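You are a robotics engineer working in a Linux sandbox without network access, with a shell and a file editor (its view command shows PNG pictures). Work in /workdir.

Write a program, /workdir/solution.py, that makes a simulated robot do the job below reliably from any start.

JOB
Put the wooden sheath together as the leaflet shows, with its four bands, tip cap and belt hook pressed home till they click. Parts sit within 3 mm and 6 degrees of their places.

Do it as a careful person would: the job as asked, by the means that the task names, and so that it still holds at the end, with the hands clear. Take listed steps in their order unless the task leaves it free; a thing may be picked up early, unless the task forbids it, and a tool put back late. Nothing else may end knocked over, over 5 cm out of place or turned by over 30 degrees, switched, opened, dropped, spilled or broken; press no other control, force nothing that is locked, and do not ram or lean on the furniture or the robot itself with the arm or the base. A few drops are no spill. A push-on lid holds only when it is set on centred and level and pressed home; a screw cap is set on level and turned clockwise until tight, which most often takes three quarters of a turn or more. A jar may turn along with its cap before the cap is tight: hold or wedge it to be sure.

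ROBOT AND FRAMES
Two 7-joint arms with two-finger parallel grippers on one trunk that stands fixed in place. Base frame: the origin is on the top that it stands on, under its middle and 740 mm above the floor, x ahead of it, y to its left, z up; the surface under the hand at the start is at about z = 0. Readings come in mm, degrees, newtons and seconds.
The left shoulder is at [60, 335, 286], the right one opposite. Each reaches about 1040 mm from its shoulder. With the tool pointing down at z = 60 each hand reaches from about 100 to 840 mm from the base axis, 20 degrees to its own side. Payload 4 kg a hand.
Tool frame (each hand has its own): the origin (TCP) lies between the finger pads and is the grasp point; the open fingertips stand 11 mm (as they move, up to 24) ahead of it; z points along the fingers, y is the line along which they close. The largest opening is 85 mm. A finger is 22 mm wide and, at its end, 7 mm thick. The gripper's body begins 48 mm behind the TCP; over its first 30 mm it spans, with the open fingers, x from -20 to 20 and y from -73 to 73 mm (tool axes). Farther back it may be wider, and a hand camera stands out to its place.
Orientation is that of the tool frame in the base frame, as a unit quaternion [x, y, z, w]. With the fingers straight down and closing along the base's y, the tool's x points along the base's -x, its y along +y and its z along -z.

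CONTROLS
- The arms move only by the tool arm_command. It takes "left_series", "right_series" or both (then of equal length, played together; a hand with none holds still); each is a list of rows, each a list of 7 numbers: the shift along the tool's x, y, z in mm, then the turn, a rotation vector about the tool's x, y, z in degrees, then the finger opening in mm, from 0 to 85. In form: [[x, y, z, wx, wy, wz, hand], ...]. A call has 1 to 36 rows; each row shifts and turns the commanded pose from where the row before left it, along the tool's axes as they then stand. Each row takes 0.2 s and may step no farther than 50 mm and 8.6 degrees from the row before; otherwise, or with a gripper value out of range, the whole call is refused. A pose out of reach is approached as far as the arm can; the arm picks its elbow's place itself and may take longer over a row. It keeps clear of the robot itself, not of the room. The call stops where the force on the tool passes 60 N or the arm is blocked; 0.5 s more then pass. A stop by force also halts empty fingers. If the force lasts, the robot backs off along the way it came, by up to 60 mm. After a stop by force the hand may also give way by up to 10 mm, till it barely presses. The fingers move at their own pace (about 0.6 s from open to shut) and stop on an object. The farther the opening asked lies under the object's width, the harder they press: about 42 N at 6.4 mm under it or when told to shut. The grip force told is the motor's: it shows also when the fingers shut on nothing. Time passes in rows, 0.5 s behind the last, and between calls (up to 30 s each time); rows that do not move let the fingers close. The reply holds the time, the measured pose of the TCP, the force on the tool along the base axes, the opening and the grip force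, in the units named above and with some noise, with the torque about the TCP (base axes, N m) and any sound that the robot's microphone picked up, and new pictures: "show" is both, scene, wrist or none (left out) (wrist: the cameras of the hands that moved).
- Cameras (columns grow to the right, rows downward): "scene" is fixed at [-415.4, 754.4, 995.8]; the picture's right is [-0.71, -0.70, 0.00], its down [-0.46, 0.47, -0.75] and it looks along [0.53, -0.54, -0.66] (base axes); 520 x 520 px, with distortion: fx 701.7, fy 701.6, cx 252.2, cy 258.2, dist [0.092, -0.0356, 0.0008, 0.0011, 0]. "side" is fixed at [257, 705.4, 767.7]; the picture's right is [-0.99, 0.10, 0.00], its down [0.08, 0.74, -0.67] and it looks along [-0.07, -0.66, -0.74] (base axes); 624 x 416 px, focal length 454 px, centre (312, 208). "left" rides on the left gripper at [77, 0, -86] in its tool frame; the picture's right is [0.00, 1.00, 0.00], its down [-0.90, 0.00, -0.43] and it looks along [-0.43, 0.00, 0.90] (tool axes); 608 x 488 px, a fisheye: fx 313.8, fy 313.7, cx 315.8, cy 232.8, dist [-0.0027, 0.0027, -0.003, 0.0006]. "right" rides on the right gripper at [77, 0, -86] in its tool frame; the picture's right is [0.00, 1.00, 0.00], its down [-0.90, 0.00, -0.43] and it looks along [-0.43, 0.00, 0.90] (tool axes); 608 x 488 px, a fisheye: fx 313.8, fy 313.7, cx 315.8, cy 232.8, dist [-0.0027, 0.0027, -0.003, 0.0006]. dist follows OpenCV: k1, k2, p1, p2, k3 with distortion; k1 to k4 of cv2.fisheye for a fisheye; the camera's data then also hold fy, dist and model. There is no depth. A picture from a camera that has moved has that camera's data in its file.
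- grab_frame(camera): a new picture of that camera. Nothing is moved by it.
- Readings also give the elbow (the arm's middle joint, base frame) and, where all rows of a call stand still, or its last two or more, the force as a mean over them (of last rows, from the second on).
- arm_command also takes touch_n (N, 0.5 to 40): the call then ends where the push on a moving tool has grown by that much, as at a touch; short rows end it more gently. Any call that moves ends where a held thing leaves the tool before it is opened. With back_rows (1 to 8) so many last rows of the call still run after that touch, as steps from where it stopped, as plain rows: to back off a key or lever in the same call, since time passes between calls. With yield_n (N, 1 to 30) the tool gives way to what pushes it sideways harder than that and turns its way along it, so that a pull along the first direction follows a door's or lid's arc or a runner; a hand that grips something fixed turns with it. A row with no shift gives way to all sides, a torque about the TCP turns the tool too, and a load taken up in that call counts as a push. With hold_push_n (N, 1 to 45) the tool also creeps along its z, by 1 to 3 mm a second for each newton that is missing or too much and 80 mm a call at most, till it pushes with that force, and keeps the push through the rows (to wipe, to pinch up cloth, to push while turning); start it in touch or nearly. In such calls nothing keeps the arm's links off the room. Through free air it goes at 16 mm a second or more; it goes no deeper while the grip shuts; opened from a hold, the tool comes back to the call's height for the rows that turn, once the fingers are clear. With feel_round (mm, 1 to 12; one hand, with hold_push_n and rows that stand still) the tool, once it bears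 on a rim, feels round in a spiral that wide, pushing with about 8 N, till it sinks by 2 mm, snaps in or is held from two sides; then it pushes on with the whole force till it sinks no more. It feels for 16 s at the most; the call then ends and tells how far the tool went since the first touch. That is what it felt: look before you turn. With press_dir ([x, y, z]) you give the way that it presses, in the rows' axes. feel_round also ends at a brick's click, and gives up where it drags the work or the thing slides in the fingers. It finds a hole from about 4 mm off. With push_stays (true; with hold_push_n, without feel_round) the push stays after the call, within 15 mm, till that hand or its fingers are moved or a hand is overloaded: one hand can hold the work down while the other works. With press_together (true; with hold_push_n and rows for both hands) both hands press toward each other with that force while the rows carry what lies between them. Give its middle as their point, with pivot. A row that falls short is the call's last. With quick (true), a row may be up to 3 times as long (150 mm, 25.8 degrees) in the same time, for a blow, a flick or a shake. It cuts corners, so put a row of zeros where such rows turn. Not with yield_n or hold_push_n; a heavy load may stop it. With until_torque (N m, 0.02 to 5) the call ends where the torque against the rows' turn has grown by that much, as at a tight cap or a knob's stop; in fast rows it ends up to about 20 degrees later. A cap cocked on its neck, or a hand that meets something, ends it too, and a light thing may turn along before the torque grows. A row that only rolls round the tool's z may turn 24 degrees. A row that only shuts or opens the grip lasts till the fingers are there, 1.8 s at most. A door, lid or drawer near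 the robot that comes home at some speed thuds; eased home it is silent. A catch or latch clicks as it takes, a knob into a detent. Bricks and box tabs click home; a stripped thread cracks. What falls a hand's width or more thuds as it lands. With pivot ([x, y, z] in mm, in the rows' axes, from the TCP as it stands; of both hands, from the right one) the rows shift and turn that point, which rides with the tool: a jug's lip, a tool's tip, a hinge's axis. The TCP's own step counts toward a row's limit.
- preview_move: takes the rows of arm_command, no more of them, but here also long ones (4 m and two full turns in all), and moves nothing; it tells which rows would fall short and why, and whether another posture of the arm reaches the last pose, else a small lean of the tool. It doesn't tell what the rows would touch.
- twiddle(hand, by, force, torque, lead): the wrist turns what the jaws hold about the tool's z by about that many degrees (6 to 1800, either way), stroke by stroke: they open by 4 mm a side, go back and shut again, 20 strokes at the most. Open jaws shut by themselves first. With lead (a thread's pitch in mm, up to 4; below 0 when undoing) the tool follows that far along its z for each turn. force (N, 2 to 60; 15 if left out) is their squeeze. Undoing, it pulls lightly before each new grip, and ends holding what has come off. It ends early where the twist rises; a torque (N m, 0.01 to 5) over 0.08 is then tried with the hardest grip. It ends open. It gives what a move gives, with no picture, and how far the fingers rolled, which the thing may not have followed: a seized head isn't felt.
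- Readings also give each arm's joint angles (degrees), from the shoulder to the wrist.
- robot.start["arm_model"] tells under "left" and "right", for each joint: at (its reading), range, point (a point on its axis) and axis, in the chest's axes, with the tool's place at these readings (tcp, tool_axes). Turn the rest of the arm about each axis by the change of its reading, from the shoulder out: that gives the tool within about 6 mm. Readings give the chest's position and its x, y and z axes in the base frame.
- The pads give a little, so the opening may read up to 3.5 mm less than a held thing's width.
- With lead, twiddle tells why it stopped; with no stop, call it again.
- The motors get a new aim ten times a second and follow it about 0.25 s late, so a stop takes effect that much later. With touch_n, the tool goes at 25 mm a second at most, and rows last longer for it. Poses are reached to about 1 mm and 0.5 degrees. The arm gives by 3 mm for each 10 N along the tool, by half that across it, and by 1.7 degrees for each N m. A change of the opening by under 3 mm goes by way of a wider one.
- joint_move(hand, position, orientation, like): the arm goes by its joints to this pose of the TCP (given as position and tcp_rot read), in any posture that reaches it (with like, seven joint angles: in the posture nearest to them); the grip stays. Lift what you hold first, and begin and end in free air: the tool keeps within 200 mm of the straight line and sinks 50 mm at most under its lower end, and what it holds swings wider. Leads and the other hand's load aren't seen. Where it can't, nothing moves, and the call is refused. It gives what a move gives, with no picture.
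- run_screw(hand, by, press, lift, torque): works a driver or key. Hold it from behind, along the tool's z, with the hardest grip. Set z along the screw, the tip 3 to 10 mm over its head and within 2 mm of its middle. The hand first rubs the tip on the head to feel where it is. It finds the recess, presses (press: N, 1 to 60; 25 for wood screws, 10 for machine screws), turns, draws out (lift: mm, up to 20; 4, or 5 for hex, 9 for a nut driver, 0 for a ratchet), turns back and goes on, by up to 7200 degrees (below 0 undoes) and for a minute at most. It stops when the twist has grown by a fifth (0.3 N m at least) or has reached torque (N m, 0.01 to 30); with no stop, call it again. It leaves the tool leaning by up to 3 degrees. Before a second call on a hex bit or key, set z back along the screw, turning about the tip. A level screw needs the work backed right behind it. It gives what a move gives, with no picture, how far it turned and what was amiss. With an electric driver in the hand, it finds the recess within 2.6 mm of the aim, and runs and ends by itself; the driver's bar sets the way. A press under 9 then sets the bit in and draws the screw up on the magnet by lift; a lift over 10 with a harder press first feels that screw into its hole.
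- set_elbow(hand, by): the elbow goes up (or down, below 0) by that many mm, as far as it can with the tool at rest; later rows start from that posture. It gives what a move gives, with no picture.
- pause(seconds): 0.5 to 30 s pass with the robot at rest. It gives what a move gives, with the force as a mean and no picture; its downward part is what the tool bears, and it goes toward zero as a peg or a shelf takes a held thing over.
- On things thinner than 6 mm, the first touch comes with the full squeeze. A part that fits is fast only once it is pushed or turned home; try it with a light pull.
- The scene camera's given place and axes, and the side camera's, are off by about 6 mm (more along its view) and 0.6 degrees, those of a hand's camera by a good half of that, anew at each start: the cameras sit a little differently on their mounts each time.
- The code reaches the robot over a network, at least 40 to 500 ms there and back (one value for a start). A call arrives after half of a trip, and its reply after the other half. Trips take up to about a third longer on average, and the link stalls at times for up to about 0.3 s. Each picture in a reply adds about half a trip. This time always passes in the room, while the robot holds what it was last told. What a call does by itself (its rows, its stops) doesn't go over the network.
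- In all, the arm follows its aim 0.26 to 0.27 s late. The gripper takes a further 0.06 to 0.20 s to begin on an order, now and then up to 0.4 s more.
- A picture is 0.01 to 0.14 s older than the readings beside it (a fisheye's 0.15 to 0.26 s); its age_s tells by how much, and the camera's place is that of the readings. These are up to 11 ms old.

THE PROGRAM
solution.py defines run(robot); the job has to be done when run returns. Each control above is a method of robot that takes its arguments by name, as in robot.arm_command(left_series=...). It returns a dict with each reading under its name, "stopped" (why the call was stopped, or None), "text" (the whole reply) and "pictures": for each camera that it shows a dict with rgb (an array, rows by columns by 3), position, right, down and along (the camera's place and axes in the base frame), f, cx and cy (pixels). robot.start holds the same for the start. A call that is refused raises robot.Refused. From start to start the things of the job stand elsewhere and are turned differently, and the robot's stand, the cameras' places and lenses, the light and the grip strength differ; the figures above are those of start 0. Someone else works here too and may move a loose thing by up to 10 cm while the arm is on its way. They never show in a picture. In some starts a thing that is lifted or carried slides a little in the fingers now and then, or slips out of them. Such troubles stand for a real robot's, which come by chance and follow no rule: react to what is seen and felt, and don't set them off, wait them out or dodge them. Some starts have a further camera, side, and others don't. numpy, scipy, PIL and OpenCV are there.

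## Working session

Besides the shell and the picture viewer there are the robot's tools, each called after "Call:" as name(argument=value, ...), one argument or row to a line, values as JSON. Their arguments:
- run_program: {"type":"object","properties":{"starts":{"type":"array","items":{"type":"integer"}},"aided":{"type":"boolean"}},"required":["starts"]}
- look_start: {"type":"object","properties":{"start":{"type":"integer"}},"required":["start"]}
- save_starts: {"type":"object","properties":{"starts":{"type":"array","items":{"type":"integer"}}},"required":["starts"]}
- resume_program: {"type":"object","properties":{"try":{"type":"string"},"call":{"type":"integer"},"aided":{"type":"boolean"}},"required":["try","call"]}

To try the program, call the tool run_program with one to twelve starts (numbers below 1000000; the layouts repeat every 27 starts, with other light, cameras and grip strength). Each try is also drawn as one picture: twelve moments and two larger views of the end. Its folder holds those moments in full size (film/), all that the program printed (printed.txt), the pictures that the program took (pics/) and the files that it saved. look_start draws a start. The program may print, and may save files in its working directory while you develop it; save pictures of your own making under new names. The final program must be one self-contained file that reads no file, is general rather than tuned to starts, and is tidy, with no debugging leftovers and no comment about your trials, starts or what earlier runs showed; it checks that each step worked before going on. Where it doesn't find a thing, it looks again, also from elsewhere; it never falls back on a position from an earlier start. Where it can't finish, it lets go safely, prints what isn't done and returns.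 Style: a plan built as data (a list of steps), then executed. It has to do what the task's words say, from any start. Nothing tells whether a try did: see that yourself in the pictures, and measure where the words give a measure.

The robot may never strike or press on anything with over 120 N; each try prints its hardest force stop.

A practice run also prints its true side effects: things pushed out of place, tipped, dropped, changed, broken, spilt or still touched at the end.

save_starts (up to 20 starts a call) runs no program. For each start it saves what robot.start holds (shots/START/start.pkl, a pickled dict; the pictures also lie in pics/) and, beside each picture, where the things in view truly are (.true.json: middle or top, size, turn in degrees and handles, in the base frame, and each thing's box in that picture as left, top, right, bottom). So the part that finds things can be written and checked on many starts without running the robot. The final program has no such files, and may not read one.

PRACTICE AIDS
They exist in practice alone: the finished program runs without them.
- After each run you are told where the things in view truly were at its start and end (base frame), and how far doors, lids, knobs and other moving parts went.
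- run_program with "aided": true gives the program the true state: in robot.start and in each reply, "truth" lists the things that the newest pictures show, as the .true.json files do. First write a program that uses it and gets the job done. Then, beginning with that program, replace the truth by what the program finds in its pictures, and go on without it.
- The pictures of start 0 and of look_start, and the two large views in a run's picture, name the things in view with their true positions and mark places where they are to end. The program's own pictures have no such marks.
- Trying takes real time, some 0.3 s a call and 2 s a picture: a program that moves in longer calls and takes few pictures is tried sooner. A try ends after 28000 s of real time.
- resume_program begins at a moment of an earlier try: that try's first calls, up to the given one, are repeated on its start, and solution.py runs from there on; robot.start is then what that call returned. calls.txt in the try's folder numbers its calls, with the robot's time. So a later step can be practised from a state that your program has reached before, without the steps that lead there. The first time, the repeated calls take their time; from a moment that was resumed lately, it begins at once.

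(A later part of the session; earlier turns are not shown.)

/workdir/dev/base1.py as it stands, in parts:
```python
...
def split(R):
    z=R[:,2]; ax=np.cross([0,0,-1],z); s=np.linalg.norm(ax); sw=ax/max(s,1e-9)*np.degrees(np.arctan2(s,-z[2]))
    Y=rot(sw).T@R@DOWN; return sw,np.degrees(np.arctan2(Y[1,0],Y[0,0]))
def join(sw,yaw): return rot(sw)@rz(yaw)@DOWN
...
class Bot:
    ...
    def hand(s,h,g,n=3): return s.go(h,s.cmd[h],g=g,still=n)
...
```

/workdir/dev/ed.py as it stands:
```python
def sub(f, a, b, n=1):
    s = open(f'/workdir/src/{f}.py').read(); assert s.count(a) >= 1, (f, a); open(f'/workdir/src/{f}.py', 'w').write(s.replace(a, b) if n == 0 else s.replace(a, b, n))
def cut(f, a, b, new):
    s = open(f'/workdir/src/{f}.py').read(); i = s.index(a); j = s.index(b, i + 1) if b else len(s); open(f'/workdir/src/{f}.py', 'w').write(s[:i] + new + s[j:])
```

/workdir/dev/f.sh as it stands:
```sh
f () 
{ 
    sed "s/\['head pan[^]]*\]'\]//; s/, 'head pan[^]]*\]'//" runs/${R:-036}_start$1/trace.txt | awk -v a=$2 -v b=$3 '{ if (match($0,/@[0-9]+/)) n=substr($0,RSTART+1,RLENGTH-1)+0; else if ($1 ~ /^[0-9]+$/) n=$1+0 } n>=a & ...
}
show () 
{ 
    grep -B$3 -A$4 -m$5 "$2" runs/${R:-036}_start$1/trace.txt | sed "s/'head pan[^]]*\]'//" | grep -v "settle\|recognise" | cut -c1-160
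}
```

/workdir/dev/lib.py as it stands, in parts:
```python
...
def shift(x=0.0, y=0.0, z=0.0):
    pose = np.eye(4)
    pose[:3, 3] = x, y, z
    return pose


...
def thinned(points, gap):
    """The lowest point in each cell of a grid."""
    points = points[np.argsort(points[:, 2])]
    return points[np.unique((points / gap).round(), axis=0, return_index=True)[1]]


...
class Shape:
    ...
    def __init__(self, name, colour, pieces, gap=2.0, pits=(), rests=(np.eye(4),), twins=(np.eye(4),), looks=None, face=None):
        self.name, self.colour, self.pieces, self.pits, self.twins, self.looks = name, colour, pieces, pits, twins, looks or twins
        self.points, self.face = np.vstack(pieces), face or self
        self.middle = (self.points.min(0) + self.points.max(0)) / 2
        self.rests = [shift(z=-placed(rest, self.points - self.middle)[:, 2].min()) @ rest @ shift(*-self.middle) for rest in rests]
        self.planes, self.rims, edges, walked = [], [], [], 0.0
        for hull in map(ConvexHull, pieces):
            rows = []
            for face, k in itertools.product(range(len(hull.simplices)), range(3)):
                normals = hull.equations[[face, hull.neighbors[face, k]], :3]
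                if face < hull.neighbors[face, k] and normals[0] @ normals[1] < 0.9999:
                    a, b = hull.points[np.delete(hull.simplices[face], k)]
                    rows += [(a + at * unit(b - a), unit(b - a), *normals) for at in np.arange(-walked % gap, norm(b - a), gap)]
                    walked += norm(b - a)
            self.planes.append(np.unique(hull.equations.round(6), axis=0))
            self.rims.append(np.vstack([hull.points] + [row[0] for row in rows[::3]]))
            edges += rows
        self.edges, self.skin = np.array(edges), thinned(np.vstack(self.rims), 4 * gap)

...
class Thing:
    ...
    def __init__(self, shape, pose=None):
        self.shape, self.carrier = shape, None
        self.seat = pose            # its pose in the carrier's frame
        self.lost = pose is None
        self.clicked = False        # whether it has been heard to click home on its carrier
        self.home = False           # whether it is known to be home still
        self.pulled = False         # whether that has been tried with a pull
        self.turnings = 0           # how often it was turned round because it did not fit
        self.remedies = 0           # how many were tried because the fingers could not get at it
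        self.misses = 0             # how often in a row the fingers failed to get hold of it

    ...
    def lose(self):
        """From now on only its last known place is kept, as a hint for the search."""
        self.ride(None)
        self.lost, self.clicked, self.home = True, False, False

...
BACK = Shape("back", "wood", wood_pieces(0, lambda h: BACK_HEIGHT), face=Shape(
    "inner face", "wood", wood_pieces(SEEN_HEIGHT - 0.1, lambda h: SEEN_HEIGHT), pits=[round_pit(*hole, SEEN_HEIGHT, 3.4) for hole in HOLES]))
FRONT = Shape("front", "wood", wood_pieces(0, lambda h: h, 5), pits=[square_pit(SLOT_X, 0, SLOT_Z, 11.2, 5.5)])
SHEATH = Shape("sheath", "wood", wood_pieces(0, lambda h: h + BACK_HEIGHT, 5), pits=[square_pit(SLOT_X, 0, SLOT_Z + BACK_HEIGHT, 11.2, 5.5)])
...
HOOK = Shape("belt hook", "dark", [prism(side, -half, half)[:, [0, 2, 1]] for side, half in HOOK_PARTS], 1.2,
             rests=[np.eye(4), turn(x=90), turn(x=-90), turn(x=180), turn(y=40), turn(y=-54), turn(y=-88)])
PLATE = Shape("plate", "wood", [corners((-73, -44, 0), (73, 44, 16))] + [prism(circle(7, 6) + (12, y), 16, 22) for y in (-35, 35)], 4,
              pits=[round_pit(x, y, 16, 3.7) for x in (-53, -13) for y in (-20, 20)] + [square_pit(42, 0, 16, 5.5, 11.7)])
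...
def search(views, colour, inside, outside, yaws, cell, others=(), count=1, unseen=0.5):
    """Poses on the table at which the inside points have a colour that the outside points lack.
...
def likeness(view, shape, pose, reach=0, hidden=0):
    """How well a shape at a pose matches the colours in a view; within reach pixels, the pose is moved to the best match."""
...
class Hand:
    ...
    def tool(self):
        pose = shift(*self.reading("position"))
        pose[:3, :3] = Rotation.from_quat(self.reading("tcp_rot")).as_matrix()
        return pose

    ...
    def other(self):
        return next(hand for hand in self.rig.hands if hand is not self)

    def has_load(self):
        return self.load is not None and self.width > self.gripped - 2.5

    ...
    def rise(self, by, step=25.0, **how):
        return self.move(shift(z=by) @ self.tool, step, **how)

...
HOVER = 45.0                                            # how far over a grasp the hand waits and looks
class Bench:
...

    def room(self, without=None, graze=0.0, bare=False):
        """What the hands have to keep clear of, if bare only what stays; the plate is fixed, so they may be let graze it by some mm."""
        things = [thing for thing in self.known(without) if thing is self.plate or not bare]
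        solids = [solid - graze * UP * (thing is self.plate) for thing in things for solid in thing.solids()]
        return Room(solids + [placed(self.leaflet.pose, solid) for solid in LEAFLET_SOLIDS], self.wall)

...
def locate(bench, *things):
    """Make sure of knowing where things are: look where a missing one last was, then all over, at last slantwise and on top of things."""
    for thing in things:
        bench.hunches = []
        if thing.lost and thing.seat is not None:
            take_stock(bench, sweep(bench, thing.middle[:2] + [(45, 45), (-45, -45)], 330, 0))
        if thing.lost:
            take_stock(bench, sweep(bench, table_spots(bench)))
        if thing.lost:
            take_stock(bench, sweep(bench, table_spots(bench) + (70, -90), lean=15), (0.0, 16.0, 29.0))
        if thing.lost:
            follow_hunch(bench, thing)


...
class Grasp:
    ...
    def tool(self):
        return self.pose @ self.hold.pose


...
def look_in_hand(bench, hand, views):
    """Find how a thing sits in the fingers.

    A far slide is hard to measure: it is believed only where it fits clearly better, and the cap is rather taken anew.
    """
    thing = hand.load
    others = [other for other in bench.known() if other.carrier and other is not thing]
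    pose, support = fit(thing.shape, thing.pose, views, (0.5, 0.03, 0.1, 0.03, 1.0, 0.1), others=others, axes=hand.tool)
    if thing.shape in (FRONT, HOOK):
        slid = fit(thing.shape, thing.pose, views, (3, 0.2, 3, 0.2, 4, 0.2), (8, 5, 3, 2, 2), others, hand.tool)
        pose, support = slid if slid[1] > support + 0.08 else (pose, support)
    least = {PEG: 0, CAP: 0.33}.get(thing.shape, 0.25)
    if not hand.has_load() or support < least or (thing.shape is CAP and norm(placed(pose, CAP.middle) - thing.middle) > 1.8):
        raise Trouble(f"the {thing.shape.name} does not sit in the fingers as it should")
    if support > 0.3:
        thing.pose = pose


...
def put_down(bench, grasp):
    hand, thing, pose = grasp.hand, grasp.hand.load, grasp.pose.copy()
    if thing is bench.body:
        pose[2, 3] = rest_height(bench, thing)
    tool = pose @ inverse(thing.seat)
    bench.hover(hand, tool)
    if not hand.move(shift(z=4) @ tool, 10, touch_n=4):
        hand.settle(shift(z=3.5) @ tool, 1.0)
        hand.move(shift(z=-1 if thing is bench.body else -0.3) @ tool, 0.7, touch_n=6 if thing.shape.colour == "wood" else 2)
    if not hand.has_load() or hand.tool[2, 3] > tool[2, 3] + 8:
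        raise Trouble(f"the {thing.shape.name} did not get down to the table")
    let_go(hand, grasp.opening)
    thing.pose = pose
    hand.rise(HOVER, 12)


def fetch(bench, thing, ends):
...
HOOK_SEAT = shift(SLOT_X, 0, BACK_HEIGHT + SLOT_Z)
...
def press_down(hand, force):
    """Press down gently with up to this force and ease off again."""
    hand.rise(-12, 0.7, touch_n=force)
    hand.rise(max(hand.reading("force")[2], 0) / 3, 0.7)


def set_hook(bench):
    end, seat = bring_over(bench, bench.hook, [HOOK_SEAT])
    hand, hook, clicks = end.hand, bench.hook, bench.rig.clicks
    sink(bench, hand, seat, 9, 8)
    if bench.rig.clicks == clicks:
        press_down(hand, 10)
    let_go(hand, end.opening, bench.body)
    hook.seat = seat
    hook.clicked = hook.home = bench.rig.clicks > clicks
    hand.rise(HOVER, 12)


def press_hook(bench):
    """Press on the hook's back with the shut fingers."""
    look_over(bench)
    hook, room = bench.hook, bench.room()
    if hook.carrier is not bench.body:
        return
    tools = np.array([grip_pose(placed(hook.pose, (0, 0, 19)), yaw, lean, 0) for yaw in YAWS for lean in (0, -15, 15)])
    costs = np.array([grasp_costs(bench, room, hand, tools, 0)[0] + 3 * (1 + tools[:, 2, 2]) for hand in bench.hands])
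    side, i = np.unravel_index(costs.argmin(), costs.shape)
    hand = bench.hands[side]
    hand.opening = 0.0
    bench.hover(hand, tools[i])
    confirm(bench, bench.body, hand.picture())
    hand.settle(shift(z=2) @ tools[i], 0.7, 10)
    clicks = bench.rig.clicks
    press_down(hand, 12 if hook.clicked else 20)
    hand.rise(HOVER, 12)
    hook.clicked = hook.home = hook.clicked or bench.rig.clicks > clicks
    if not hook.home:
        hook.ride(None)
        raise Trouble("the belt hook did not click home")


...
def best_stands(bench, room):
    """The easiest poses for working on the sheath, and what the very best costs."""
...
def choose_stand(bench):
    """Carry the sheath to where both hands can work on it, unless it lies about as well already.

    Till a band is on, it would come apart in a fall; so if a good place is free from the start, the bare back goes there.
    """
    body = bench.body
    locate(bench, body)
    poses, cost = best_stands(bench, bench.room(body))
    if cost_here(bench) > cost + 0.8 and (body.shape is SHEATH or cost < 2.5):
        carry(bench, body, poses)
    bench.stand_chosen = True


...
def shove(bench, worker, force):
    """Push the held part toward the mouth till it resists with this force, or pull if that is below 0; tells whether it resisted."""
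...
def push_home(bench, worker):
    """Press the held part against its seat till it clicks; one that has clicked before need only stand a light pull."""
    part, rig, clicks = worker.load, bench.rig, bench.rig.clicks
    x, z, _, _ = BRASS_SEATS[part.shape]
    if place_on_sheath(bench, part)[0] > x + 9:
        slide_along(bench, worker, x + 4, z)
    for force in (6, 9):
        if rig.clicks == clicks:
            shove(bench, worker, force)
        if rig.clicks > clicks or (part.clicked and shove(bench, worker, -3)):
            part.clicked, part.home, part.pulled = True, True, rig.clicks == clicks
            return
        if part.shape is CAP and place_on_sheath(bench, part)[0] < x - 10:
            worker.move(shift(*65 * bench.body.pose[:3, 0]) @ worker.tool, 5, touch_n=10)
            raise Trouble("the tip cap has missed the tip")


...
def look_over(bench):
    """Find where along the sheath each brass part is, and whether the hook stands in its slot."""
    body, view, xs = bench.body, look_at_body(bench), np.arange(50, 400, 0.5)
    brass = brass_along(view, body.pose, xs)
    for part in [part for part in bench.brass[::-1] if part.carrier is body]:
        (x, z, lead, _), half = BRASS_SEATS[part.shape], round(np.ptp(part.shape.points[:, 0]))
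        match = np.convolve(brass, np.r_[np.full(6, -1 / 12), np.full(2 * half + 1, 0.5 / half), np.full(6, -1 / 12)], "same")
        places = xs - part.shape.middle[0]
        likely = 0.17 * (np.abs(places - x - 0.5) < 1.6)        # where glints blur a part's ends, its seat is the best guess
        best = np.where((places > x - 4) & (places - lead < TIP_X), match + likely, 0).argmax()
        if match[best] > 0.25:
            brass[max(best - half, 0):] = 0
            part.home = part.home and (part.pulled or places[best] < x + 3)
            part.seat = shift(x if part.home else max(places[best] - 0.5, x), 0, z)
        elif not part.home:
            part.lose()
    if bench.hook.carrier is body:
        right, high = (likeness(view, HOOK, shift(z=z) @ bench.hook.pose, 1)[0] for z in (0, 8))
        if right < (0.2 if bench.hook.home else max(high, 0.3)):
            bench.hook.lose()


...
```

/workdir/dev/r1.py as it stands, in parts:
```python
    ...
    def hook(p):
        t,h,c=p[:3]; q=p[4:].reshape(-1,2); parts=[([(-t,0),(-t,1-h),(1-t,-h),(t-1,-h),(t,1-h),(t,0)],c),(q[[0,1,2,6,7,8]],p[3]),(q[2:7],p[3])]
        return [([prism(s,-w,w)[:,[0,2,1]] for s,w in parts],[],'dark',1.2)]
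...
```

```bash
cd /workdir; cat > dev/hookstat.py <<'E'
import glob,re,sys
for d in sorted(glob.glob('/workdir/runs/'+sys.argv[1])):
    try: L=open(d+'/trace.txt').read().split('\n')
    except: continue
    for i,l in enumerate(L):
        if 'look_in_hand belt hook' in l and 'look_in_hand' not in L[i-1]:
            t=next(x for x in L[i::-1] if ' take @' in x); lean=re.search(r'lean (\S+)',t).group(1); yaw=''
            j=i; out=[]
            while j<len(L) and not re.search('let_go|TROUBLE',L[j]):
                m=re.search(r'(look_in_hand|confirm).*support (\S+) d \[(.*?)\] \[(.*?)\]',L[j])
                if m: d_=m.group(3).split(); out.append(f'{m.group(1)[0]}{m.group(2)}({d_[0]},{d_[2] if m.group(1)[0]=="l" else d_[1]},r{m.group(4).split()[1]})')
                m=re.search(r'\d+ [lr] \[(.*?)\]',L[j])
                if m and ('force' in L[j] or 'heard' in L[j] or 'press_down' in L[j+1]): out.append(m.group(1).split()[2]+''.join(re.findall('snap|pop',L[j]))+''.join(re.findall(r"row( \d+)",L[j])).replace(' ','/'))
                if 'press_down' in L[j]: out.append('P')
                j+=1
            print(d[-12:].replace('start','').lstrip('s/'),lean,' '.join(out).replace('0.0','0').replace('r-0)',')').replace('r0)',')'))
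E
python dev/hookstat.py '03[689]_*'; python dev/hookstat.py '040_*'
```

```text
036_10 -0 l0.64(-0.4,-0,r-0.5) c0.81(-1.2,0.1,) 58.7snap/8
036_12 -0 l0.51(-0.2,-0,r-0.5) c0.69(0.1,0.1,) 57.7snap/8
036_13 45 l0.48(-0.1,-0,r-1.9) c0.47(0.9,-1.0,) 66.2/4 60.5snap/8 59.9/8
036_17 -0 l0.56(-0.7,-0,r-1.0) c0.56(-1.0,-0.4,) 65.0/5 64.3/5 65.9/5 58.6snap
036_18 0 l0.65(-0.8,-0,r-1.6) c0.55(-0.4,-0.6,) 57.7snap
036_2 -0 l0.55(-0.3,-0,r-0.6) c0.62(-0.4,-1.3,) 58.0snap/8
036_24 0 l0.66(-0.3,-0,r-1.3) c0.73(-1.1,-1.3,) 58.3snap/8
036_25 30 l0.44(-0.1,-0,r-1.3) c0.49(-0.2,-0.4,) 60.9snap/8
036_4 -0 l0.69(-0.2,-0,r-1.5) c0.84(-0.2,-0.4,) 58.0snap/8
036_5 15 l0.49(-1.1,-0,r-1.3) c0.60(-0.1,0.1,) 58.9snap
036_7 45 l0.35(-0.8,-0,r-1.2) c0.53(-2.0,0.3,) 58.2snap
038_136 -0 l0.63(-0.5,-0,r-1.1) c0.69(-0.2,-0.4,) 58.4snap/8
038_14 -0 l0.54(-0.3,0,r-0.3) c0.74(0.9,-0.3,) 64.3/5 65.1/4 60snap/8 60.1/8 60.3/8 60/8 60.2/8 59.0pop
038_143 30 l0.34(-0.7,-0,r-1.1) c0.58(-2.3,-0.8,) 66.7/5 60.8snap/8
038_144 -15 l0.65(-0,-0,r-0.7) c0.97(-2.1,-0.1,) 59.5snap
038_146 0 l0.67(-0.4,-0,r-1.0) c0.93(-1.1,0,) 58.1snap/8
038_150 -0 l0.26(-0.6,-0,r-0.2) c0.58(1.6,-0.7,) 58.4snap/8
038_154 30 l0.42(1.5,0,r0.4) c0.51(-0,-0.5,) 70.9/3 70.9/3 71.0/3 71.1/3 71.2/3 71.0/3 71.1/3 63.5snap/3
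038_156 0 l0.69(-0.3,-0,r-1.7) c0.81(-1.6,0.1,) 58.0snap/8
038_157 0 l0.63(-0.1,-0,r-1.5) c0.78(-0.8,-1.0,) 63.4/5 65.8/3 57.6snap/8
038_158 -15 l0.65(-0,-0,r-0.8) c0.59(2.2,1.8,) 59.7snap/8
038_161 -0 l0.65(-0,-0,r-0.2) c0.83(-1.2,0.1,) 58.4snap/8
039_162 -0 l0.54(-0.2,-0,r-1.2) l0.74(0.5,1.2,r0.5) c0.88(0.8,-0.8,) 57.9snap/8
039_163 -0 l0.62(-0.3,-0,r-0.6) l0.76(1.4,-0.6,r-5.7) c0.65(-0.9,-0.7,) 63.1/7 66.6/5 59.2 P 56.6snap/14
039_165 0 l0.35(0,-0,r-0.9) l0.59(0.8,-0.6,r-5.0) c0.56(1.2,-0.2,) 63.8/7 61.8/8 58.3 P 58.0pop/13
039_166 -0 l0.35(1.1,0,r-0.3) l0.59(1.2,-5.3,r-0.5) c0.64(-1.0,0.4,) 67.5/6 66.0/7 69.1/6 61.6 P 59.6snap/12
039_168 -0 l0.68(-0.8,-0,) l0.84(1.3,0.2,r-4.3) c0.70(1.7,0.4,) 58.5/8 P 56.4snap/13
039_169 45 l0.39(0.2,-0,r-1.9) l0.44(1.5,0.2,r2.4) c0.53(-1.2,0.1,) 58.8snap/8
039_170 -15 l0.55(0.3,-0,r-0.5) l0.65(-0.5,0.4,r-1.3) c0.69(-0.5,1.0,) 60.5snap
039_171 -15 l0.68(0.2,-0,r-0.7) l0.68(0.4,0.8,r-0.2) c0.98(-1.7,0.6,) 60.2snap/8
039_172 -0 l0.34(-1.1,-0,r-0.3) l0.68(2.2,-1.0,r-4.1) c0.57(2.2,-1.1,) 65.1/6 66.8/5 65.2/6 59.2/8 P 59.1/8
039_173 0 l0.60(0.5,0,r-1.6) l0.65(0.9,0.5,r1.3) c0.87(0,-0.3,) 56.6snap/8
040_174 -0 l0.53(-0.5,-0,r-0.9) l0.79(1.2,-0.6,r-4.7) c0.65(0.1,-0,) 64.8/7 64.8/6 64.7/7 65.1/6 59.2/8 P 59.1/10
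040_175 45 l0.51(-0.4,-0,r-0.5) l0.61(-0.4,-2.4,r6.4) c0.47(0.8,-0.6,) 58.9/8 P 58.5/9
040_177 -0 l0.48(-0.1,-0,r-0.8) l0.64(0.8,-0.4,r-4.4) c0.65(0.5,-0.1,) 58.9/8 P 57.2snappop/12
040_178 -0 l0.55(-0.8,-0,r-0.6) l0.68(1.7,-0.7,r-4.6) c0.70(2.0,-1.0,) 65.1/6 65.1/5 59.1/8 P 59.0/9
040_178 -0 l0.38(-0.5,0,r1.2) l0.58(0.6,-1.5,r5.2) c01(-1.7,3.2,)
040_179 -0 l0.58(-0.6,-0,r-0.6) l0.62(1.7,-1.2,r-4.4) c0.57(0.4,-0.6,) 58.3snap/8
040_180 -0 l0.56(-0.8,-0,r-1.0) l0.67(-0,1.5,r0.6) c0.85(-1.5,-0,) 64.7/5 58.1snap/8
040_181 30 l0.37(-0.3,0,r0.9) l0.52(2.3,-0.9,r0.2) c0.43(1.5,-1.0,) 67.5/5 60.5snap
040_182 -0 l0.54(0.3,-0,r-1.3) l0.52(0.7,0.6,r1.3) c0.89(1.0,0.1,) 58.2snap/8
040_183 15 l0.49(-0.5,-0,r-2.0) l0.60(0.6,1.3,r2.1) c0.78(0.3,-0.9,) 59.7snap/8
040_184 0 l0.53(-0.7,-0,r-1.2) l0.69(0.2,1.5,r0.5) c0.80(1.6,-0.6,) 58.1snap/8
040_185 45 l0.44(-0.5,-0,r-1.8) l0.56(2.4,1.0,r1.0) c0.49(-3.0,-0.6,) 66.6/3 66.5/3 66.4/4 58.3snap/8
```

```bash
cd /workdir; source dev/f.sh; R=040; grep "recognise peg\|take_stock" runs/040_start176/trace.txt | cut -c1-120 | head -22; f 178 838 960 | grep -v settle | cut -c1-140 | head -60
```

```text
  take_stock @98 ['back', 'front', 'belt hook', 'peg', 'peg', 'peg', 'peg', 'band 1', 'band 2', 'band 3', 'band 4', 'tip
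    recognise peg @135 [663.2  83.8  19.0] 0.80 [662.7  84.4  18.8] yaw 30 up 1
    recognise peg @138 [556.5 169.5   7.0] 0.79 [556.0 169.3   7.8] yaw 150 up 1
    recognise peg @142 [890.8 108.2   7.0] 0.80 [890.0 107.1   7.8] yaw 0 up 1
    recognise peg @149 [917.0 201.0   7.0] 0.83 [916.6 200.7   7.8] yaw 75 up 1
  take_stock @339 ['back', 'front', 'belt hook', 'peg', 'peg', 'peg', 'band 1', 'band 2', 'band 3', 'band 4', 'tip cap',
    recognise peg @376 [889.0 108.2   7.0] 0.81 [890.2 107.1   7.8] yaw 45 up 1
    recognise peg @383 [915.2 201.0   7.0] 0.85 [916.4 200.6   7.8] yaw 0 up 1
    recognise peg @386 [556.5 171.2   7.0] 0.80 [556.3 171.0   7.8] yaw 120 up 1
  take_stock @554 ['back', 'front', 'belt hook', 'peg', 'peg', 'peg', 'band 1', 'band 2', 'band 3', 'band 4', 'tip cap',
    recognise peg @591 [890.8 108.2   7.0] 0.80 [890.9 107.0   7.8] yaw 150 up 1
    recognise peg @598 [917.0 201.0   7.0] 0.84 [916.4 200.7   7.8] yaw -0 up 1
    recognise peg @601 [558.2 173.0   7.0] 0.81 [557.9 172.6   7.8] yaw 0 up 1
  take_stock @769 ['back', 'front', 'belt hook', 'peg', 'peg', 'peg', 'band 1', 'band 2', 'band 3', 'band 4', 'tip cap',
    recognise peg @805 [889.0 108.2   7.0] 0.81 [890.2 106.6   7.8] yaw -0 up 1
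    recognise peg @812 [917.0 201.0   7.0] 0.83 [916.3 200.6   7.8] yaw 90 up 1
    recognise peg @815 [558.2 171.2   7.0] 0.82 [557.6 171.5   7.8] yaw 0 up 1
      838 l [489.1  51.1  58.8] F [-0.7  0.5  0.1] T [-1 -1 -2] w 33.9 touch 
    fit#66 look_in_hand belt hook support 0.38 d [-0.5  0.0  0.0] [ 0.0  1.2 -0.0] at [486.8  60.6  80.3] 89.68 
    fit#67 look_in_hand belt hook support 0.58 d [ 0.6 -0.0 -1.5] [-0.0  5.2 -0.1] at [486.8  60.7  78.9] 89.62 
    fit#68 confirm sheath support 0.01 d [-1.7  3.2  0.0] [ 0.0 -0.0  0.7] at [477.7 178.7  16.5] 90.05 
  TROUBLE the sheath is not where it was @845
  free_hands @845 
  put_down @848 left lean -0 w18 open 34 cost 0.0 at [486.8  51.5  56.8] yaw 89
      850 l [486.9  47.8 103.5] F [-0.2  0.0  0.2] T [-2  2 -4] w 17.8  ['heard: pop']
      851 l [486.5  47.8  66.3] F [-0.2  0.6  1.8] T [2 2 3] w 17.8 touch ['row 5 (left hand): force']
      852 l [486.5  47.7  66.3] F [-0.8  0.0  0.0] T [ 3  3 -1] w 17.8 touch ['row 2 (left hand): force']
  let_go @852 left F [-0.8  0.0  0.0]
== put the belt hook in @854 t=1322 cpu=32
  take_stock @860 ['sheath', 'belt hook']
    fit#69 find_halves sheath support 0.81 d [-5.7 -2.1  0.0] [-0.0  0.0  1.7] at [478.4 170.4  16.5] 89.65 
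    recognise belt hook @867 [490.0  40.0  15.0] 0.66 [482.3  42.9  11.2] yaw 93 up 1
    recognise belt hook @870 [494.0  68.0  15.0] 0.66 [481.5  51.6  11.2] yaw 93 up 1
  take_stock @876 ['belt hook']
    recognise belt hook @879 [478.0  36.0  15.0] 0.50 [484.8  34.2  22.5] yaw -84 up 1
    recognise belt hook @882 [474.0  64.0  15.0] 0.59 [489.9  52.3  11.2] yaw 85 up 1
    recognise belt hook @885 [510.0 132.0  15.0] 0.05 [512.4 145.7  22.5] yaw 39 up 1
    recognise belt hook @888 [506.0 248.0  15.0] 0.16 [493.3 230.2  22.5] yaw 169 up 1
    recognise belt hook @891 [510.0 168.0  15.0] 0.13 [516.9 162.9  11.2] yaw 89 up 1
    recognise belt hook @894 [514.0  16.0  15.0] 0.20 [499.6  10.9  22.5] yaw 10 up 1
    recognise belt hook @897 [506.0 296.0  15.0] 0.17 [498.1 275.5  22.5] yaw 89 up 1
  take_stock @935 ['belt hook']
    recognise belt hook @939 [494.0  40.0  15.0] 0.61 [482.2  42.9  11.2] yaw 95 up 1
    recognise belt hook @942 [466.0  44.0  15.0] 0.38 [484.3  33.6  22.5] yaw 171 up 1
```

```bash
cd /workdir; source dev/f.sh; R=040; f 178 800 838 | grep -v settle | cut -c1-150; f 178 943 1030 | grep -v settle | cut -c1-140 | head -30; sed -n 88,122p src/50_arms.py
```

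```text
      801 l [487.7  52.1  65.1] F [-0.1 -0.1  0.8] T [ 0  0 -3] w 18.0 touch ['row 6 (left hand): force']
      805 l [488.4  52.5  65.1] F [-0.4 -0.8 -0.2] T [ 0  6 -5] w 18.0 touch ['row 5 (left hand): force']
      810 l [486.7  52.9  59.1] F [0.2 0.7 1.0] T [ 7 -2 -5] w 18.0 touch ['row 8 (left hand): force']
  press_down @810 
      811 l [487.6  52.5  59.0] F [-0.8  1.0  1.8] T [4 0 1] w 18.0 touch ['row 9 (left hand): force']
  let_go @812 left F [-0.5  0.3  0.8]
== press the belt hook home @814 t=1265 cpu=31
    fit#63 confirm sheath support 0.88 d [-2.4  1.2  0.0] [-0.0  0.0  0.4] at [481.6 178.9  16.5] 89.25 
      likeness belt hook 0.76
      likeness belt hook 0.60
    home [1, 1, 1, 1, 1]    seats [0.0 0.0 0.0 0.0 0.0]
    fit#64 confirm sheath support 0.78 d [ 1.5  0.7 -0.0] [ 0.0 -0.0  0.1] at [480.9 180.4  16.5] 89.38 
      822 l [486.2  50.5  74.3] F [ 0.5 -0.1  0.3] T [-2  0 -2] w 0.3  ['heard: snap']
  press_down @824 
      825 l [488.4  47.9  73.0] F [-4.3  1.0 16.3] T [15 24  8] w 0.3 touch 
  TROUBLE the belt hook did not click home @827
  free_hands @827 
== put the belt hook in @831 t=1292 cpu=31
  take @831 belt hook left lean -0 w18 open 34 cost 0.0 at [486.8  51.5  56.8] yaw 89
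    fit#65 confirm belt hook support 0.93 d [-0.5 -2.5  0.0] [ 0.0 -0.0  0.8] at [489.4  59.1  35.2] 90.15 
      836 l [488.9  51.6  70.6] F [ 0.2 -0.1  0.5] T [-2 -5  0] w 33.9 touch 
      838 l [489.1  51.1  58.8] F [-0.7  0.5  0.1] T [-1 -1 -2] w 33.9 touch 
    fit#66 look_in_hand belt hook support 0.38 d [-0.5  0.0  0.0] [ 0.0  1.2 -0.0] at [486.8  60.6  80.3] 89.68 
    fit#67 look_in_hand belt hook support 0.58 d [ 0.6 -0.0 -1.5] [-0.0  5.2 -0.1] at [486.8  60.7  78.9] 89.62 
    fit#68 confirm sheath support 0.01 d [-1.7  3.2  0.0] [ 0.0 -0.0  0.7] at [477.7 178.7  16.5] 90.05 
  take_stock @978 ['belt hook']
    recognise belt hook @981 [478.0  40.0  15.0] 0.45 [484.5  36.7  24.7] yaw 100 up 0
    recognise belt hook @984 [470.0  76.0  15.0] 0.22 [484.4  60.4  22.5] yaw -170 up 1
    recognise belt hook @987 [462.0   0.0  15.0] 0.41 [479.7   6.6  13.0] yaw -180 up -1
    recognise belt hook @991 [ -42.0 -256.0   15.0] 0.28 [ -63.6 -256.9   13.0] yaw 38 up 1
    recognise belt hook @994 [ -42.0 -208.0   15.0] 0.26 [ -58.6 -212.1   13.0] yaw 90 up -1
    recognise belt hook @1006 [ -42.0 -312.0   15.0] 0.08 [ -17.1 -313.8   13.0] yaw 94 up 1
    recognise belt hook @1013 [494.0   0.0  15.0] 0.33 [482.7  11.5   8.8] yaw 177 up 0
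    recognise belt hook @1016 [486.0  36.0  44.0] 0.72 [486.1  50.9  42.0] yaw -91 up 1
    recognise belt hook @1021 [486.1  50.9  42.0] 0.53 [488.9  51.1  42.0] yaw 67 up 1
    recognise belt hook @1026 [482.0  64.0  44.0] 0.72 [486.1  51.9  42.0] yaw -91 up 1


class Room:
    """The heights of all that stands on the table, and the wall behind it."""

    CORNER, SIZE, MARGINS = np.array([-250.0, -750.0]), 1500, (1.5, 8.0)

    def __init__(self, solids, wall):
        self.wall_normal, self.wall_distance = wall
        self.heights = np.zeros((2, self.SIZE, self.SIZE), np.float32)
        for solid in sorted(solids + own_stand(), key=lambda s: s[:, 2].max()):
            for heights, margin in zip(self.heights, self.MARGINS):
                grown = (solid[:, None, :2] + circle(margin, 8)).reshape(-1, 2) - self.CORNER
                outline = cv2.convexHull((grown[:, ::-1] * 8).round().astype(np.int32))
                cv2.fillConvexPoly(heights, outline, float(solid[:, 2].max()), shift=3)

    def gap(self, points, wide=True):
        """How far each set of points stays above everything."""
        cells = np.clip(points[..., :2] - self.CORNER + 0.5, 0, self.SIZE - 1).astype(np.int32)
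        return (points[..., 2] - self.heights[int(wide)][cells[..., 0], cells[..., 1]]).min(-1)

    def wall_gap(self, points):
        return self.wall_distance - points @ self.wall_normal

    def in_reach(self, side, tools):
        span, bend, twist = posture(side, tools)
        behind_post = (wrist_of(tools)[..., 0] < 45) & (side * wrist_of(tools)[..., 1] < 0)
        return ((span > SPAN[0]) & (span < SPAN[1]) & (bend < 108) & (np.abs(twist) < TWIST_LIMIT) & ~behind_post
                & (upper_arm_rise(side, tools) < 78) & (self.wall_gap(elbow_of(side, tools, 22)) > LINK_RADIUS))

    def hand_gaps(self, tools, opening, closing_to):
        """The fingers' height above things with the narrow and the wide margin, and the body's."""
        fingers, body = (placed(tools, skin) for skin in hand_skin(round(opening), round(closing_to)))
        free = np.minimum(self.wall_gap(body).min(-1), self.wall_gap(fingers).min(-1)) > 15
        return self.gap(fingers, wide=False), self.gap(fingers), np.where(free, self.gap(body), -1.0)
```

```bash
cd /workdir; sed 's/belt hook/front/' dev/hookstat.py > dev/frontstat.py; python dev/frontstat.py '03[89]_*' | cut -c1-170; python dev/frontstat.py '040_*' | cut -c1-170
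```

```text
038_136 -15 l0.64(0.3,-0,r0.3) c0.82(-1.0,1.1,)
038_14 0 l0.49(-0.2,-0,r0.4) c0.75(0.3,0.1,) 39.5/7 42.4/5
038_143 0 l0.44(0,-0.1,r0.6) c0.73(-0.2,-0.2,)
038_144 -15 l0.52(0.2,-0,r0.3) c0.77(-1.0,1.4,) 43.5/7 44.1/6 43.8/6
038_144 -0 l0.26(0.1,0,r-1.6) c0.82(-0.5,0.8,) 57.7/4
038_144 -0 l0.46(0.3,-0,r-0.3) c0.78(-0.4,0.5,)
038_146 -0 l0.64(0.4,-0.1,r0.4) c0.71(0.2,-0,)
038_150 -0 l0.48(0.2,0,r-0.4) c0.77(-0.7,1.0,) 40.4/7 43.5/5 40.2/7
038_151 0 l0.45(-0.1,-0.1,r0.9) c0.76(-0.2,0.3,) 37.9/8 40/7 40.3/7 37.8/8
038_151 30 l0.64(-1.7,-0.1,r0.1) c0.88(-0.9,-0.7,) 46.4/4 46.3/5 46.5/4 46.4/5 46.3/4 46.3/4 42.2/7
038_151 -0 l0.56(-0.2,-0,r-0.7) c0.71(1.0,0.4,) 42.6/5 37.7/8 43.9/5 39.6/7 43.5/5 43.2/5 43.3/5
038_151 -0 l0.57(0,-0,r-0.7) c0.72(1.5,-0.2,) 39.1/8 39.0/7 40.3/7 40.6/7 38.9/8 39.1/8 39.0/8
038_151 -0 l0.56(0.1,-0.1,r-0.2) c0.72(1.1,-0.2,) 40/8 43.2/5 43.7/6 43.2/6 38.4/8 40.2/7 38.5/8
038_151 -0 l0.46(0,0.1,r-3.9) c0.74(0.3,-0.5,) 44.7/4 44.9/4 40.7/6 41.9/6 39.1/8 39.4/7 39.0/7
038_151 -0 l0.52(0.1,0.1,r-2.7) c0.72(2.2,0,) 39.1/7 39.3/8 40.5/7 44.7/3 40.4/6 39.1/8 39.1/8
038_151 -0 l0.48(0,0.1,r-3.5) c0.74(0.3,-0.6,) 44.4/4 44.2/5 39.4/8 41.5/6 41.0/7 39.7/7 44.1/5
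038_154 0 l0.44(0.5,0,r-0.7) c0.85(-0.7,0.4,) 45.7/3 45.8/3 46.0/3 41.8/5 43.8/4 37.2/8
038_156 0 l0.54(0.1,-0.1,r0.4) c0.85(-0,0.7,) 34.7/8
038_157 0 l0.63(-0.1,-0,r0.4) c0.72(-0.4,0.9,) 34.8/8
038_158 0 l0.47(-0.3,-0,r0.5) c0.84(-1.1,1.5,) 47.9/5
038_158 0 l0.48(0,-0.1,r0.4) c0.85(-0.2,1.1,) 34.2/8
038_161 0 l0.53(-0.3,-0,r0.5) c0.80(-0.5,-0.2,)
039_162 -0 l0.52(0.2,-0,r0.6) l0.67(-0.6,1.0,) c0.82(-0.3,0.8,) 34.8/8
039_163 -0 l0.50(-0.1,-0.1,r0.5) l0.69(-0.5,1.2,r-0.2) c0.88(-0.6,0.2,) 35.0/8
039_164 15 l0.43(-0.5,-0.1,r0.6) l0.61(1.6,1.2,r-0.1) c0.66(-0.8,0.9,) 36.8/8
039_164 -15 l0.53(0.2,-0,r0.5) l0.54(-0.4,0.5,r0.3) c0.77(-0.1,0.1,) 42.9/6 42.5/5 42.4/6 42.3/6 42.3/7
039_165 0 l0.48(-0,0,r0.1) l0.53(-0,-0,r0.2) c0.83(0.2,1.0,)
039_166 0 l0.49(-0.1,0,r0.2) l0.53(0.1,0.4,r0.2) c0.82(-0.3,0.6,) 35.0/8
039_167 0 l0.21(0.1,0.1,r-2.5) l0.54(0.7,-3.3,r-1.0) c0.72(-0.6,0.6,) 48.0/4 47.9/5 48.1/4 47.9/5 48.1/4 48.1/5 47.8/5
039_167 0 l0.57(-0.1,-0.1,r0.3) l0.58(0.1,0.5,r0.1) c0.75(-1.1,0.6,) 43.7/4 44.2/4 40.3/6
039_168 -0 l0.57(0.2,-0,r0.5) l0.69(-0.4,0.7,r0.2) c0.90(-0.2,0,) 34.6/8
039_169 -0 l0.56(0.2,-0,r0.3) l0.64(0.3,1.2,r0.6) c0.65(-0.1,0.5,) 34.4/8
039_170 0 l0.66(-0.1,-0.1,r0.6) l0.77(-0.1,1.3,r0.3) c0.70(-0.7,-0.3,) 34.3/8
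039_171 -15 l0.48(-0,-0,r0.2) l0.61(-1.0,0.6,) c0.88(-0.2,-0.3,) 36.2/8
039_172 0 l0.45(0.3,0,r0.6) l0.51(-0.6,0.5,r0.4) c0.75(-0.9,0.9,)
039_173 0 l0.56(-0.3,0.1,r-0.3) l0.70(-2.4,-1.1,r-0.5) c0.61(-0.1,0,) 44.1/5 43.8/6 43.9/6 43.9/6 43.9/6 38.5/8
040_174 0 l0.52(0.2,-0,r0.3) l0.60(-0.4,0.7,r0.1) c0.92(0,-0,) 34.3/8
040_175 0 l0.53(0.2,0,r0.2) l0.55(-0.2,0.1,r0.3) c0.72(-0.9,1.0,)
040_177 0 l0.54(0.3,0,r0.3) l0.56(-0.4,0.3,r0.3) c0.87(-0.6,0.8,)
040_178 -0 l0.56(-0.1,-0.1,r0.5) l0.68(0.1,1.2,r0.2) c0.94(-0.1,-0.3,) 34.5/8
040_179 -0 l0.42(0.3,-0.1,r1.4) l0.52(-0.5,1.1,r0.4) c0.79(-0.9,0.4,) 35.2/8
040_180 -0 l0.49(-0.1,-0.1,r0.8) l0.77(-0.2,1.1,r-0.4) c0.68(-0.6,1.4,) 35.1/8
040_181 0 l0.56(-0.1,0,r0.3) l0.59(0,0.4,r0.1) c0.84(-0.3,0.6,)
040_182 0 l0.63(0.3,-0.1,r0.5) l0.73(0.3,1.0,r0.2) c0.93(-0.7,0.7,) 35.2/8
040_183 0 l0.52(-0.1,0,r0.2) l0.53(0.2,0,r0.3) c0.78(-0.7,1.1,) 35.2/8
040_184 -0 l0.60(-0.2,-0,r0.4) l0.63(0.2,0.8,) c0.91(-0.8,0.6,)
040_185 0 l0.56(-0.2,0,r0.2) l0.57(0.2,0.1,r0.2) c0.76(-0.3,1.0,)
```

```bash
cd /workdir; source dev/f.sh; R=040; grep -n "TROUBLE\|^==\|recognise peg\|snatch\|nudge\|move_away\|left the tool\|  take @" runs/040_start179/trace.txt | sed -n 12,52p | cut -c1-140; show 177 "fingers met something behind" 6 3 1; show 177 "did not come up" 5 2 1;  show 183 "waiting place" 8 6 1
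```

```text
53:== put peg 3 in @188 t=303 cpu=16
54:  take @188 peg left lean 30 w6 open 22 cost 0.8 at [106.9  -7.9  27.7] yaw 165
60:      206 l [168.0  52.4 110.1] F [ 0.1 -0.5 -0.5] T [ 2  6 -1] w 0.0  ['heard: thud', 'row 14 (left hand): the held thing left the tool'
61:  TROUBLE the left arm was stopped on its way @206
63:== put peg 3 in @211 t=339 cpu=16
64:  take @211 peg left lean 0 w6 open 22 cost 0.6 at [450.1 -45.9  33.4] yaw -0
77:== put peg 4 in @237 t=380 cpu=17
81:    recognise peg @250 [103.2  43.5   7.0] 0.83 [98.5 42.0  2.9] yaw -163 up -0
82:  take @250 peg right lean 30 w6 open 14 cost 2.3 at [100.1  45.6  26.8] yaw -114
83:  take @253 peg right lean 30 w6 open 14 cost 32.0 at [100.1  45.6  26.8] yaw -114
84:  take @253 peg right lean 30 w6 open 14 cost 62.0 at [100.1  45.6  26.8] yaw -114
85:  take @253 peg right lean 30 w6 open 14 cost 92.0 at [100.1  45.6  26.8] yaw -114
86:  take @253 peg right lean 30 w6 open 14 cost 122.0 at [100.1  45.6  26.8] yaw -114
87:  take @253 peg right lean 30 w6 open 14 cost 152.0 at [100.1  45.6  26.8] yaw -114
88:  take @253 peg right lean 30 w6 open 14 cost 182.0 at [100.1  45.6  26.8] yaw -114
89:  take @253 peg right lean 30 w6 open 14 cost 212.0 at [100.1  45.6  26.8] yaw -114
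90:  take @253 peg right lean 30 w6 open 14 cost 242.0 at [100.1  45.6  26.8] yaw -114
91:  take @253 peg right lean 30 w6 open 14 cost 272.0 at [100.1  45.6  26.8] yaw -114
92:  take @253 peg right lean 30 w6 open 14 cost 302.0 at [100.1  45.6  26.8] yaw -114
93:  take @253 peg right lean 30 w6 open 14 cost 332.0 at [100.1  45.6  26.8] yaw -114
94:  TROUBLE no way was found to move the peg @253
97:  snatch @257 peg
100:== put peg 4 in @269 t=467 cpu=74
104:    recognise peg @278 [245.0  96.0  19.0] 0.23 [248.8  95.5  13.9] yaw 17 up 0
105:    recognise peg @281 [213.5  94.2  19.0] 0.09 [209.8  92.7  18.8] yaw -0 up 1
106:    recognise peg @285 [92.8 36.5  7.0] 0.80 [89.6 31.8  2.8] yaw -106 up -0
107:  TROUBLE no way was found to move the peg @285
110:  nudge @289 peg
113:== put peg 4 in @295 t=504 cpu=75
117:    recognise peg @304 [225.8  92.5  19.0] 0.31 [213.5  92.3  18.8] yaw 135 up 1
118:    recognise peg @308 [92.8 19.0  7.0] 0.80 [91.9 19.5  2.9] yaw -121 up -0
119:  TROUBLE no way was found to move the peg @308
122:  snatch @312 peg
126:== look the table over @324 t=550 cpu=77
143:    recognise peg @438 [87.5 15.5  7.0] 0.78 [86.1 15.6  2.9] yaw -156 up -0
144:== lay the back where both hands get at it @438 t=729 cpu=89
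145:== put peg 4 in @438 t=729 cpu=89
146:  take @438 peg right lean -60 w6 open 14 cost 4.4 at [104.1  24.4  22.0] yaw 26
157:  take @458 peg right lean -0 w6 open 22 cost 0.0 at [415.4  -4.6  33.4] yaw -135
176:== lay the front on the pegs @504 t=833 cpu=93
179:  take @507 front right lean -0 w49 open 65 cost 0.0 at [337.1 -24.8  23.8] yaw -91
  slide_along @449 [180.3   0.3  13.9] -> 81.5 14.2
      450 r [352.8  20.8  24.4] F [-0.2  2.4 -0.5] T [ 1 10 -1] w 57.5 touch ['row 20 (right hand): force']
      452 r [354.1  18.2  26.5] F [ 1.0  0.9 -5.2] T [-2  0  0] w 57.5 touch ['row 3 (right hand): force']
      454 r [354.6  31.7  27.4] F [ 0.0 -0.1 -0.2] T [-4  1 -1] w 57.5 touch 
  let_go @454 left F [-0.6 -1.0  0.5]
      458 l [356.2 142.0  53.7] F [ 0.5 -0.1  1.9] T [-3  0 -2] w 0.0 touch ['row 6 (left hand): force']
  TROUBLE the fingers met something behind the sheath's mouth @458
  free_hands @458 
  lay_down @461 
      462 r [353.2  21.1  25.6] F [-1.1  0.2 -3.4] T [-3 -2  1] w 57.5 touch 
      755 l [342.8 -35.8  42.5] F [ 0.5 -0.8  0.5] T [-3 -1  1] w 64.5 touch 
      757 l [343.3 -37.5  28.4] F [-0.6 -0.2  1.1] T [0 0 0] w 64.5 touch 
      761 l [343.7 -35.7  72.7] F [-0.2  0.2 -0.8] T [0 2 2] w 0.0  ['row 5 (left hand): the held thing left the tool']
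  TROUBLE the sheath did not come up @761
  free_hands @761 
  put_down @765 right lean 25 w36 open 52 cost 0.3 at [ 139.1 -488.1   26.8] yaw 117
      375 r [ 159.5 -187.0   26.4] F [-0.2  0.3  0.1] T [-2  2  0] w 69.4 touch 
  put_down @380 right lean 25 w53 open 69 cost 0.1 at [228.3   6.8  24.7] yaw -30
      382 r [227.0   5.5  70.5] F [ 0.4 -0.0  0.1] T [-4  0 -2] w 0.2  ['row 12 (right hand): the held thing left the tool']
  TROUBLE the right arm was stopped on its way @382
  free_hands @382 
== slide band 2 on @387 t=582 cpu=21
  take_stock @393 ['band 2']
  TROUBLE the right hand found no way to its waiting place @395
  free_hands @395 
  JOINT MOVE right [ 65.1  16.3 -30.5 109.2  22.3  67.1  44.4] -> [ 32.7  27.2 -30.1  92.0  14.5  65.0  -6.2] @401
== slide band 2 on @401 t=616 cpu=39
  take_stock @407 ['band 2']
    fit#35 confirm sheath support 0.89 d [ 0.2 -0.2 -0.0] [-0.0 -0.0  0.1] at [356.4 -24.2  16.5] -90.44 
    home [1, 0, 0, 0, 0]    seats [0.0]
```

```bash
cd /workdir/dev; export OMP_NUM_THREADS=1; cp -r ../src src_040; cat > e.py <<'E'
from ed import *
sub('70_handling','''    if thing.shape in (FRONT, HOOK):''','''    if thing.shape is FRONT:''')
sub('70_handling','''    A far slide is hard to measure: it is believed only where it fits clearly better, and the cap is rather taken anew.''','''    A far slide is hard to measure: the front's is believed only where it fits clearly better, and the cap is rather taken anew.''')
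sub('20_shapes','''        self.edges, self.skin = np.array(edges), thinned(np.vstack(self.rims), 4 * gap)''','''        spread = (1, 0.67, 0.33, 0) if colour == "wood" else (1,)      # so that no small thing fits between the points of a broad one
        self.edges, self.skin = np.array(edges), thinned(np.vstack([np.vstack(self.rims) * (1, share, 1) for share in spread]), 4 * gap)''')
sub('70_handling','''    if not hand.has_load() or hand.tool[2, 3] > tool[2, 3] + 8:
        raise''','''    if not hand.has_load() or hand.tool[2, 3] > tool[2, 3] + 8:
        bench.setbacks += [(each, tool, 5) for each in bench.hands]
        raise''')
sub('80_banding','''    poses, cost = best_stands(bench, bench.room(body))
    if cost_here''','''    poses, cost = best_stands(bench, bench.room(body))
    bench.stand_chosen = body.shape is BACK     # which is not insisted on if it goes wrong
    if cost_here''')
sub('60_bench','''    def room(self''','''    def hears_fast(self, part, clicks):
        """Whether a part has clicked: since there were so many clicks, or before that with no other part to account for it."""
        others = sum(other.clicked for other in self.things if other is not part)
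        return self.rig.clicks > clicks or self.rig.clicks - self.rig.pops > others

    def room(self''')
sub('80_banding','''        if rig.clicks == clicks:
            shove(bench, worker, force)
        if rig.clicks > clicks or (part.clicked and shove(bench, worker, -3)):
            part.clicked, part.home, part.pulled = True, True, rig.clicks == clicks
''','''        if rig.clicks == clicks:
            shove(bench, worker, force)
        if bench.hears_fast(part, clicks) or (part.clicked and shove(bench, worker, -3)):
            part.clicked, part.home, part.tried = True, True, rig.clicks == clicks
''')
sub('80_banding','part.pulled or','part.tried or')
sub('20_shapes','''        self.pulled = False         # whether that has been tried with a pull''','''        self.tried = False          # whether that has been tried with the hand''')
sub('80_banding','''one that has clicked before need only stand a light pull."""''','''one that may or may not have come loose need only stand a light pull."""''')
sub('75_joining','''    hook.clicked = hook.home = bench.rig.clicks > clicks
    hand.rise(HOVER, 12)
''','''    hand.rise(HOVER, 12)
    hook.clicked = hook.home = bench.hears_fast(hook, clicks)
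''')
sub('75_joining','''    hook, room = bench.hook, bench.room()''','''    hook, room, clicks = bench.hook, bench.room(), bench.rig.clicks''')
sub('75_joining','''    clicks = bench.rig.clicks
    press_down(hand, 12 if hook.clicked else 20)
    hand.rise(HOVER, 12)
    hook.clicked = hook.home = hook.clicked or bench.rig.clicks > clicks
''','''    if not bench.hears_fast(hook, clicks):
        press_down(hand, 12 if hook.clicked else 20)
    hand.rise(HOVER, 12)
    hook.clicked = hook.home = hook.clicked or bench.hears_fast(hook, clicks)
''')
sub('75_joining','''def set_hook(bench):
    end, seat''','''def set_hook(bench):
    if bench.hook.lost:
        look_over(bench)
    if bench.hook.carrier is bench.body:
        return
    end, seat''')
cut('80_banding','''    if bench.hook.carrier is body:
        right''',None,'''    hook = bench.hook
    right, high = (likeness(view, HOOK, shift(z=z) @ body.pose @ HOOK_SEAT, 1)[0] for z in (0, 8))
    if hook.carrier is body and right < (0.2 if hook.home else max(high, 0.3)):
        hook.lose()
    elif hook.lost and right > max(high, 0.65):
        hook.carrier, hook.seat, hook.lost = body, HOOK_SEAT, False
''')
sub('65_survey','(0.0, 16.0, 29.0)','(0.0, 16.0, 25.0, 31.0)')
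E
python e.py; cd ..; ./build.sh dev/trace.py; grep -n "def thinned" -A4 src/10_geometry.py; grep -h "likeness belt" runs/03[6-9]*/trace.txt runs/040*/trace.txt | awk '{print $4}' | paste - - | sort | awk '{printf "%s/%s ", $1,$2}'; cd dev; python -c "
from lib import *
print([len(s.skin) for s in (BACK,FRONT,SHEATH,PLATE)], len(thinned(SHEATH.skin,12)))"
```

```text
99:def thinned(points, gap):
100-    """The lowest point in each cell of a grid."""
101-    points = points[np.argsort(points[:, 2])]
102-    return points[np.unique((points / gap).round(), axis=0, return_index=True)[1]]
103-
0.52/0.34 0.53/0.33 0.57/0.46 0.60/0.48 0.61/0.46 0.61/0.48 0.65/0.46 0.67/0.50 0.68/0.55 0.69/0.50 0.69/0.51 0.69/0.57 0.69/0.57 0.70/0.53 0.70/0.58 0.71/0.51 0.71/0.53 0.71/0.55 0.71/0.55 0.71/0.58 0.72/0.53 0.72/0.55 0.72/0.56 0.72/0.62 0.75/0.61 0.76/0.58 0.76/0.60 0.76/0.61 0.76/0.63 0.77/0.59 0.77/0.60 0.78/0.56 0.78/0.59 0.78/0.62 0.79/0.59 0.79/0.60 0.79/0.63 0.80/0.58 0.80/0.64 0.81/0.61 0.81/0.61 0.81/0.62 0.82/0.63 0.82/0.65 0.85/0.65 0.85/0.67 0.85/0.67 0.87/0.67 0.87/0.67 0.87/0.68 0.89/0.67 0.89/0.67 0.89/0.67 0.89/0.68 0.89/0.68 0.89/0.69 0.89/0.72 [592, 765, 896, 154] 335
```

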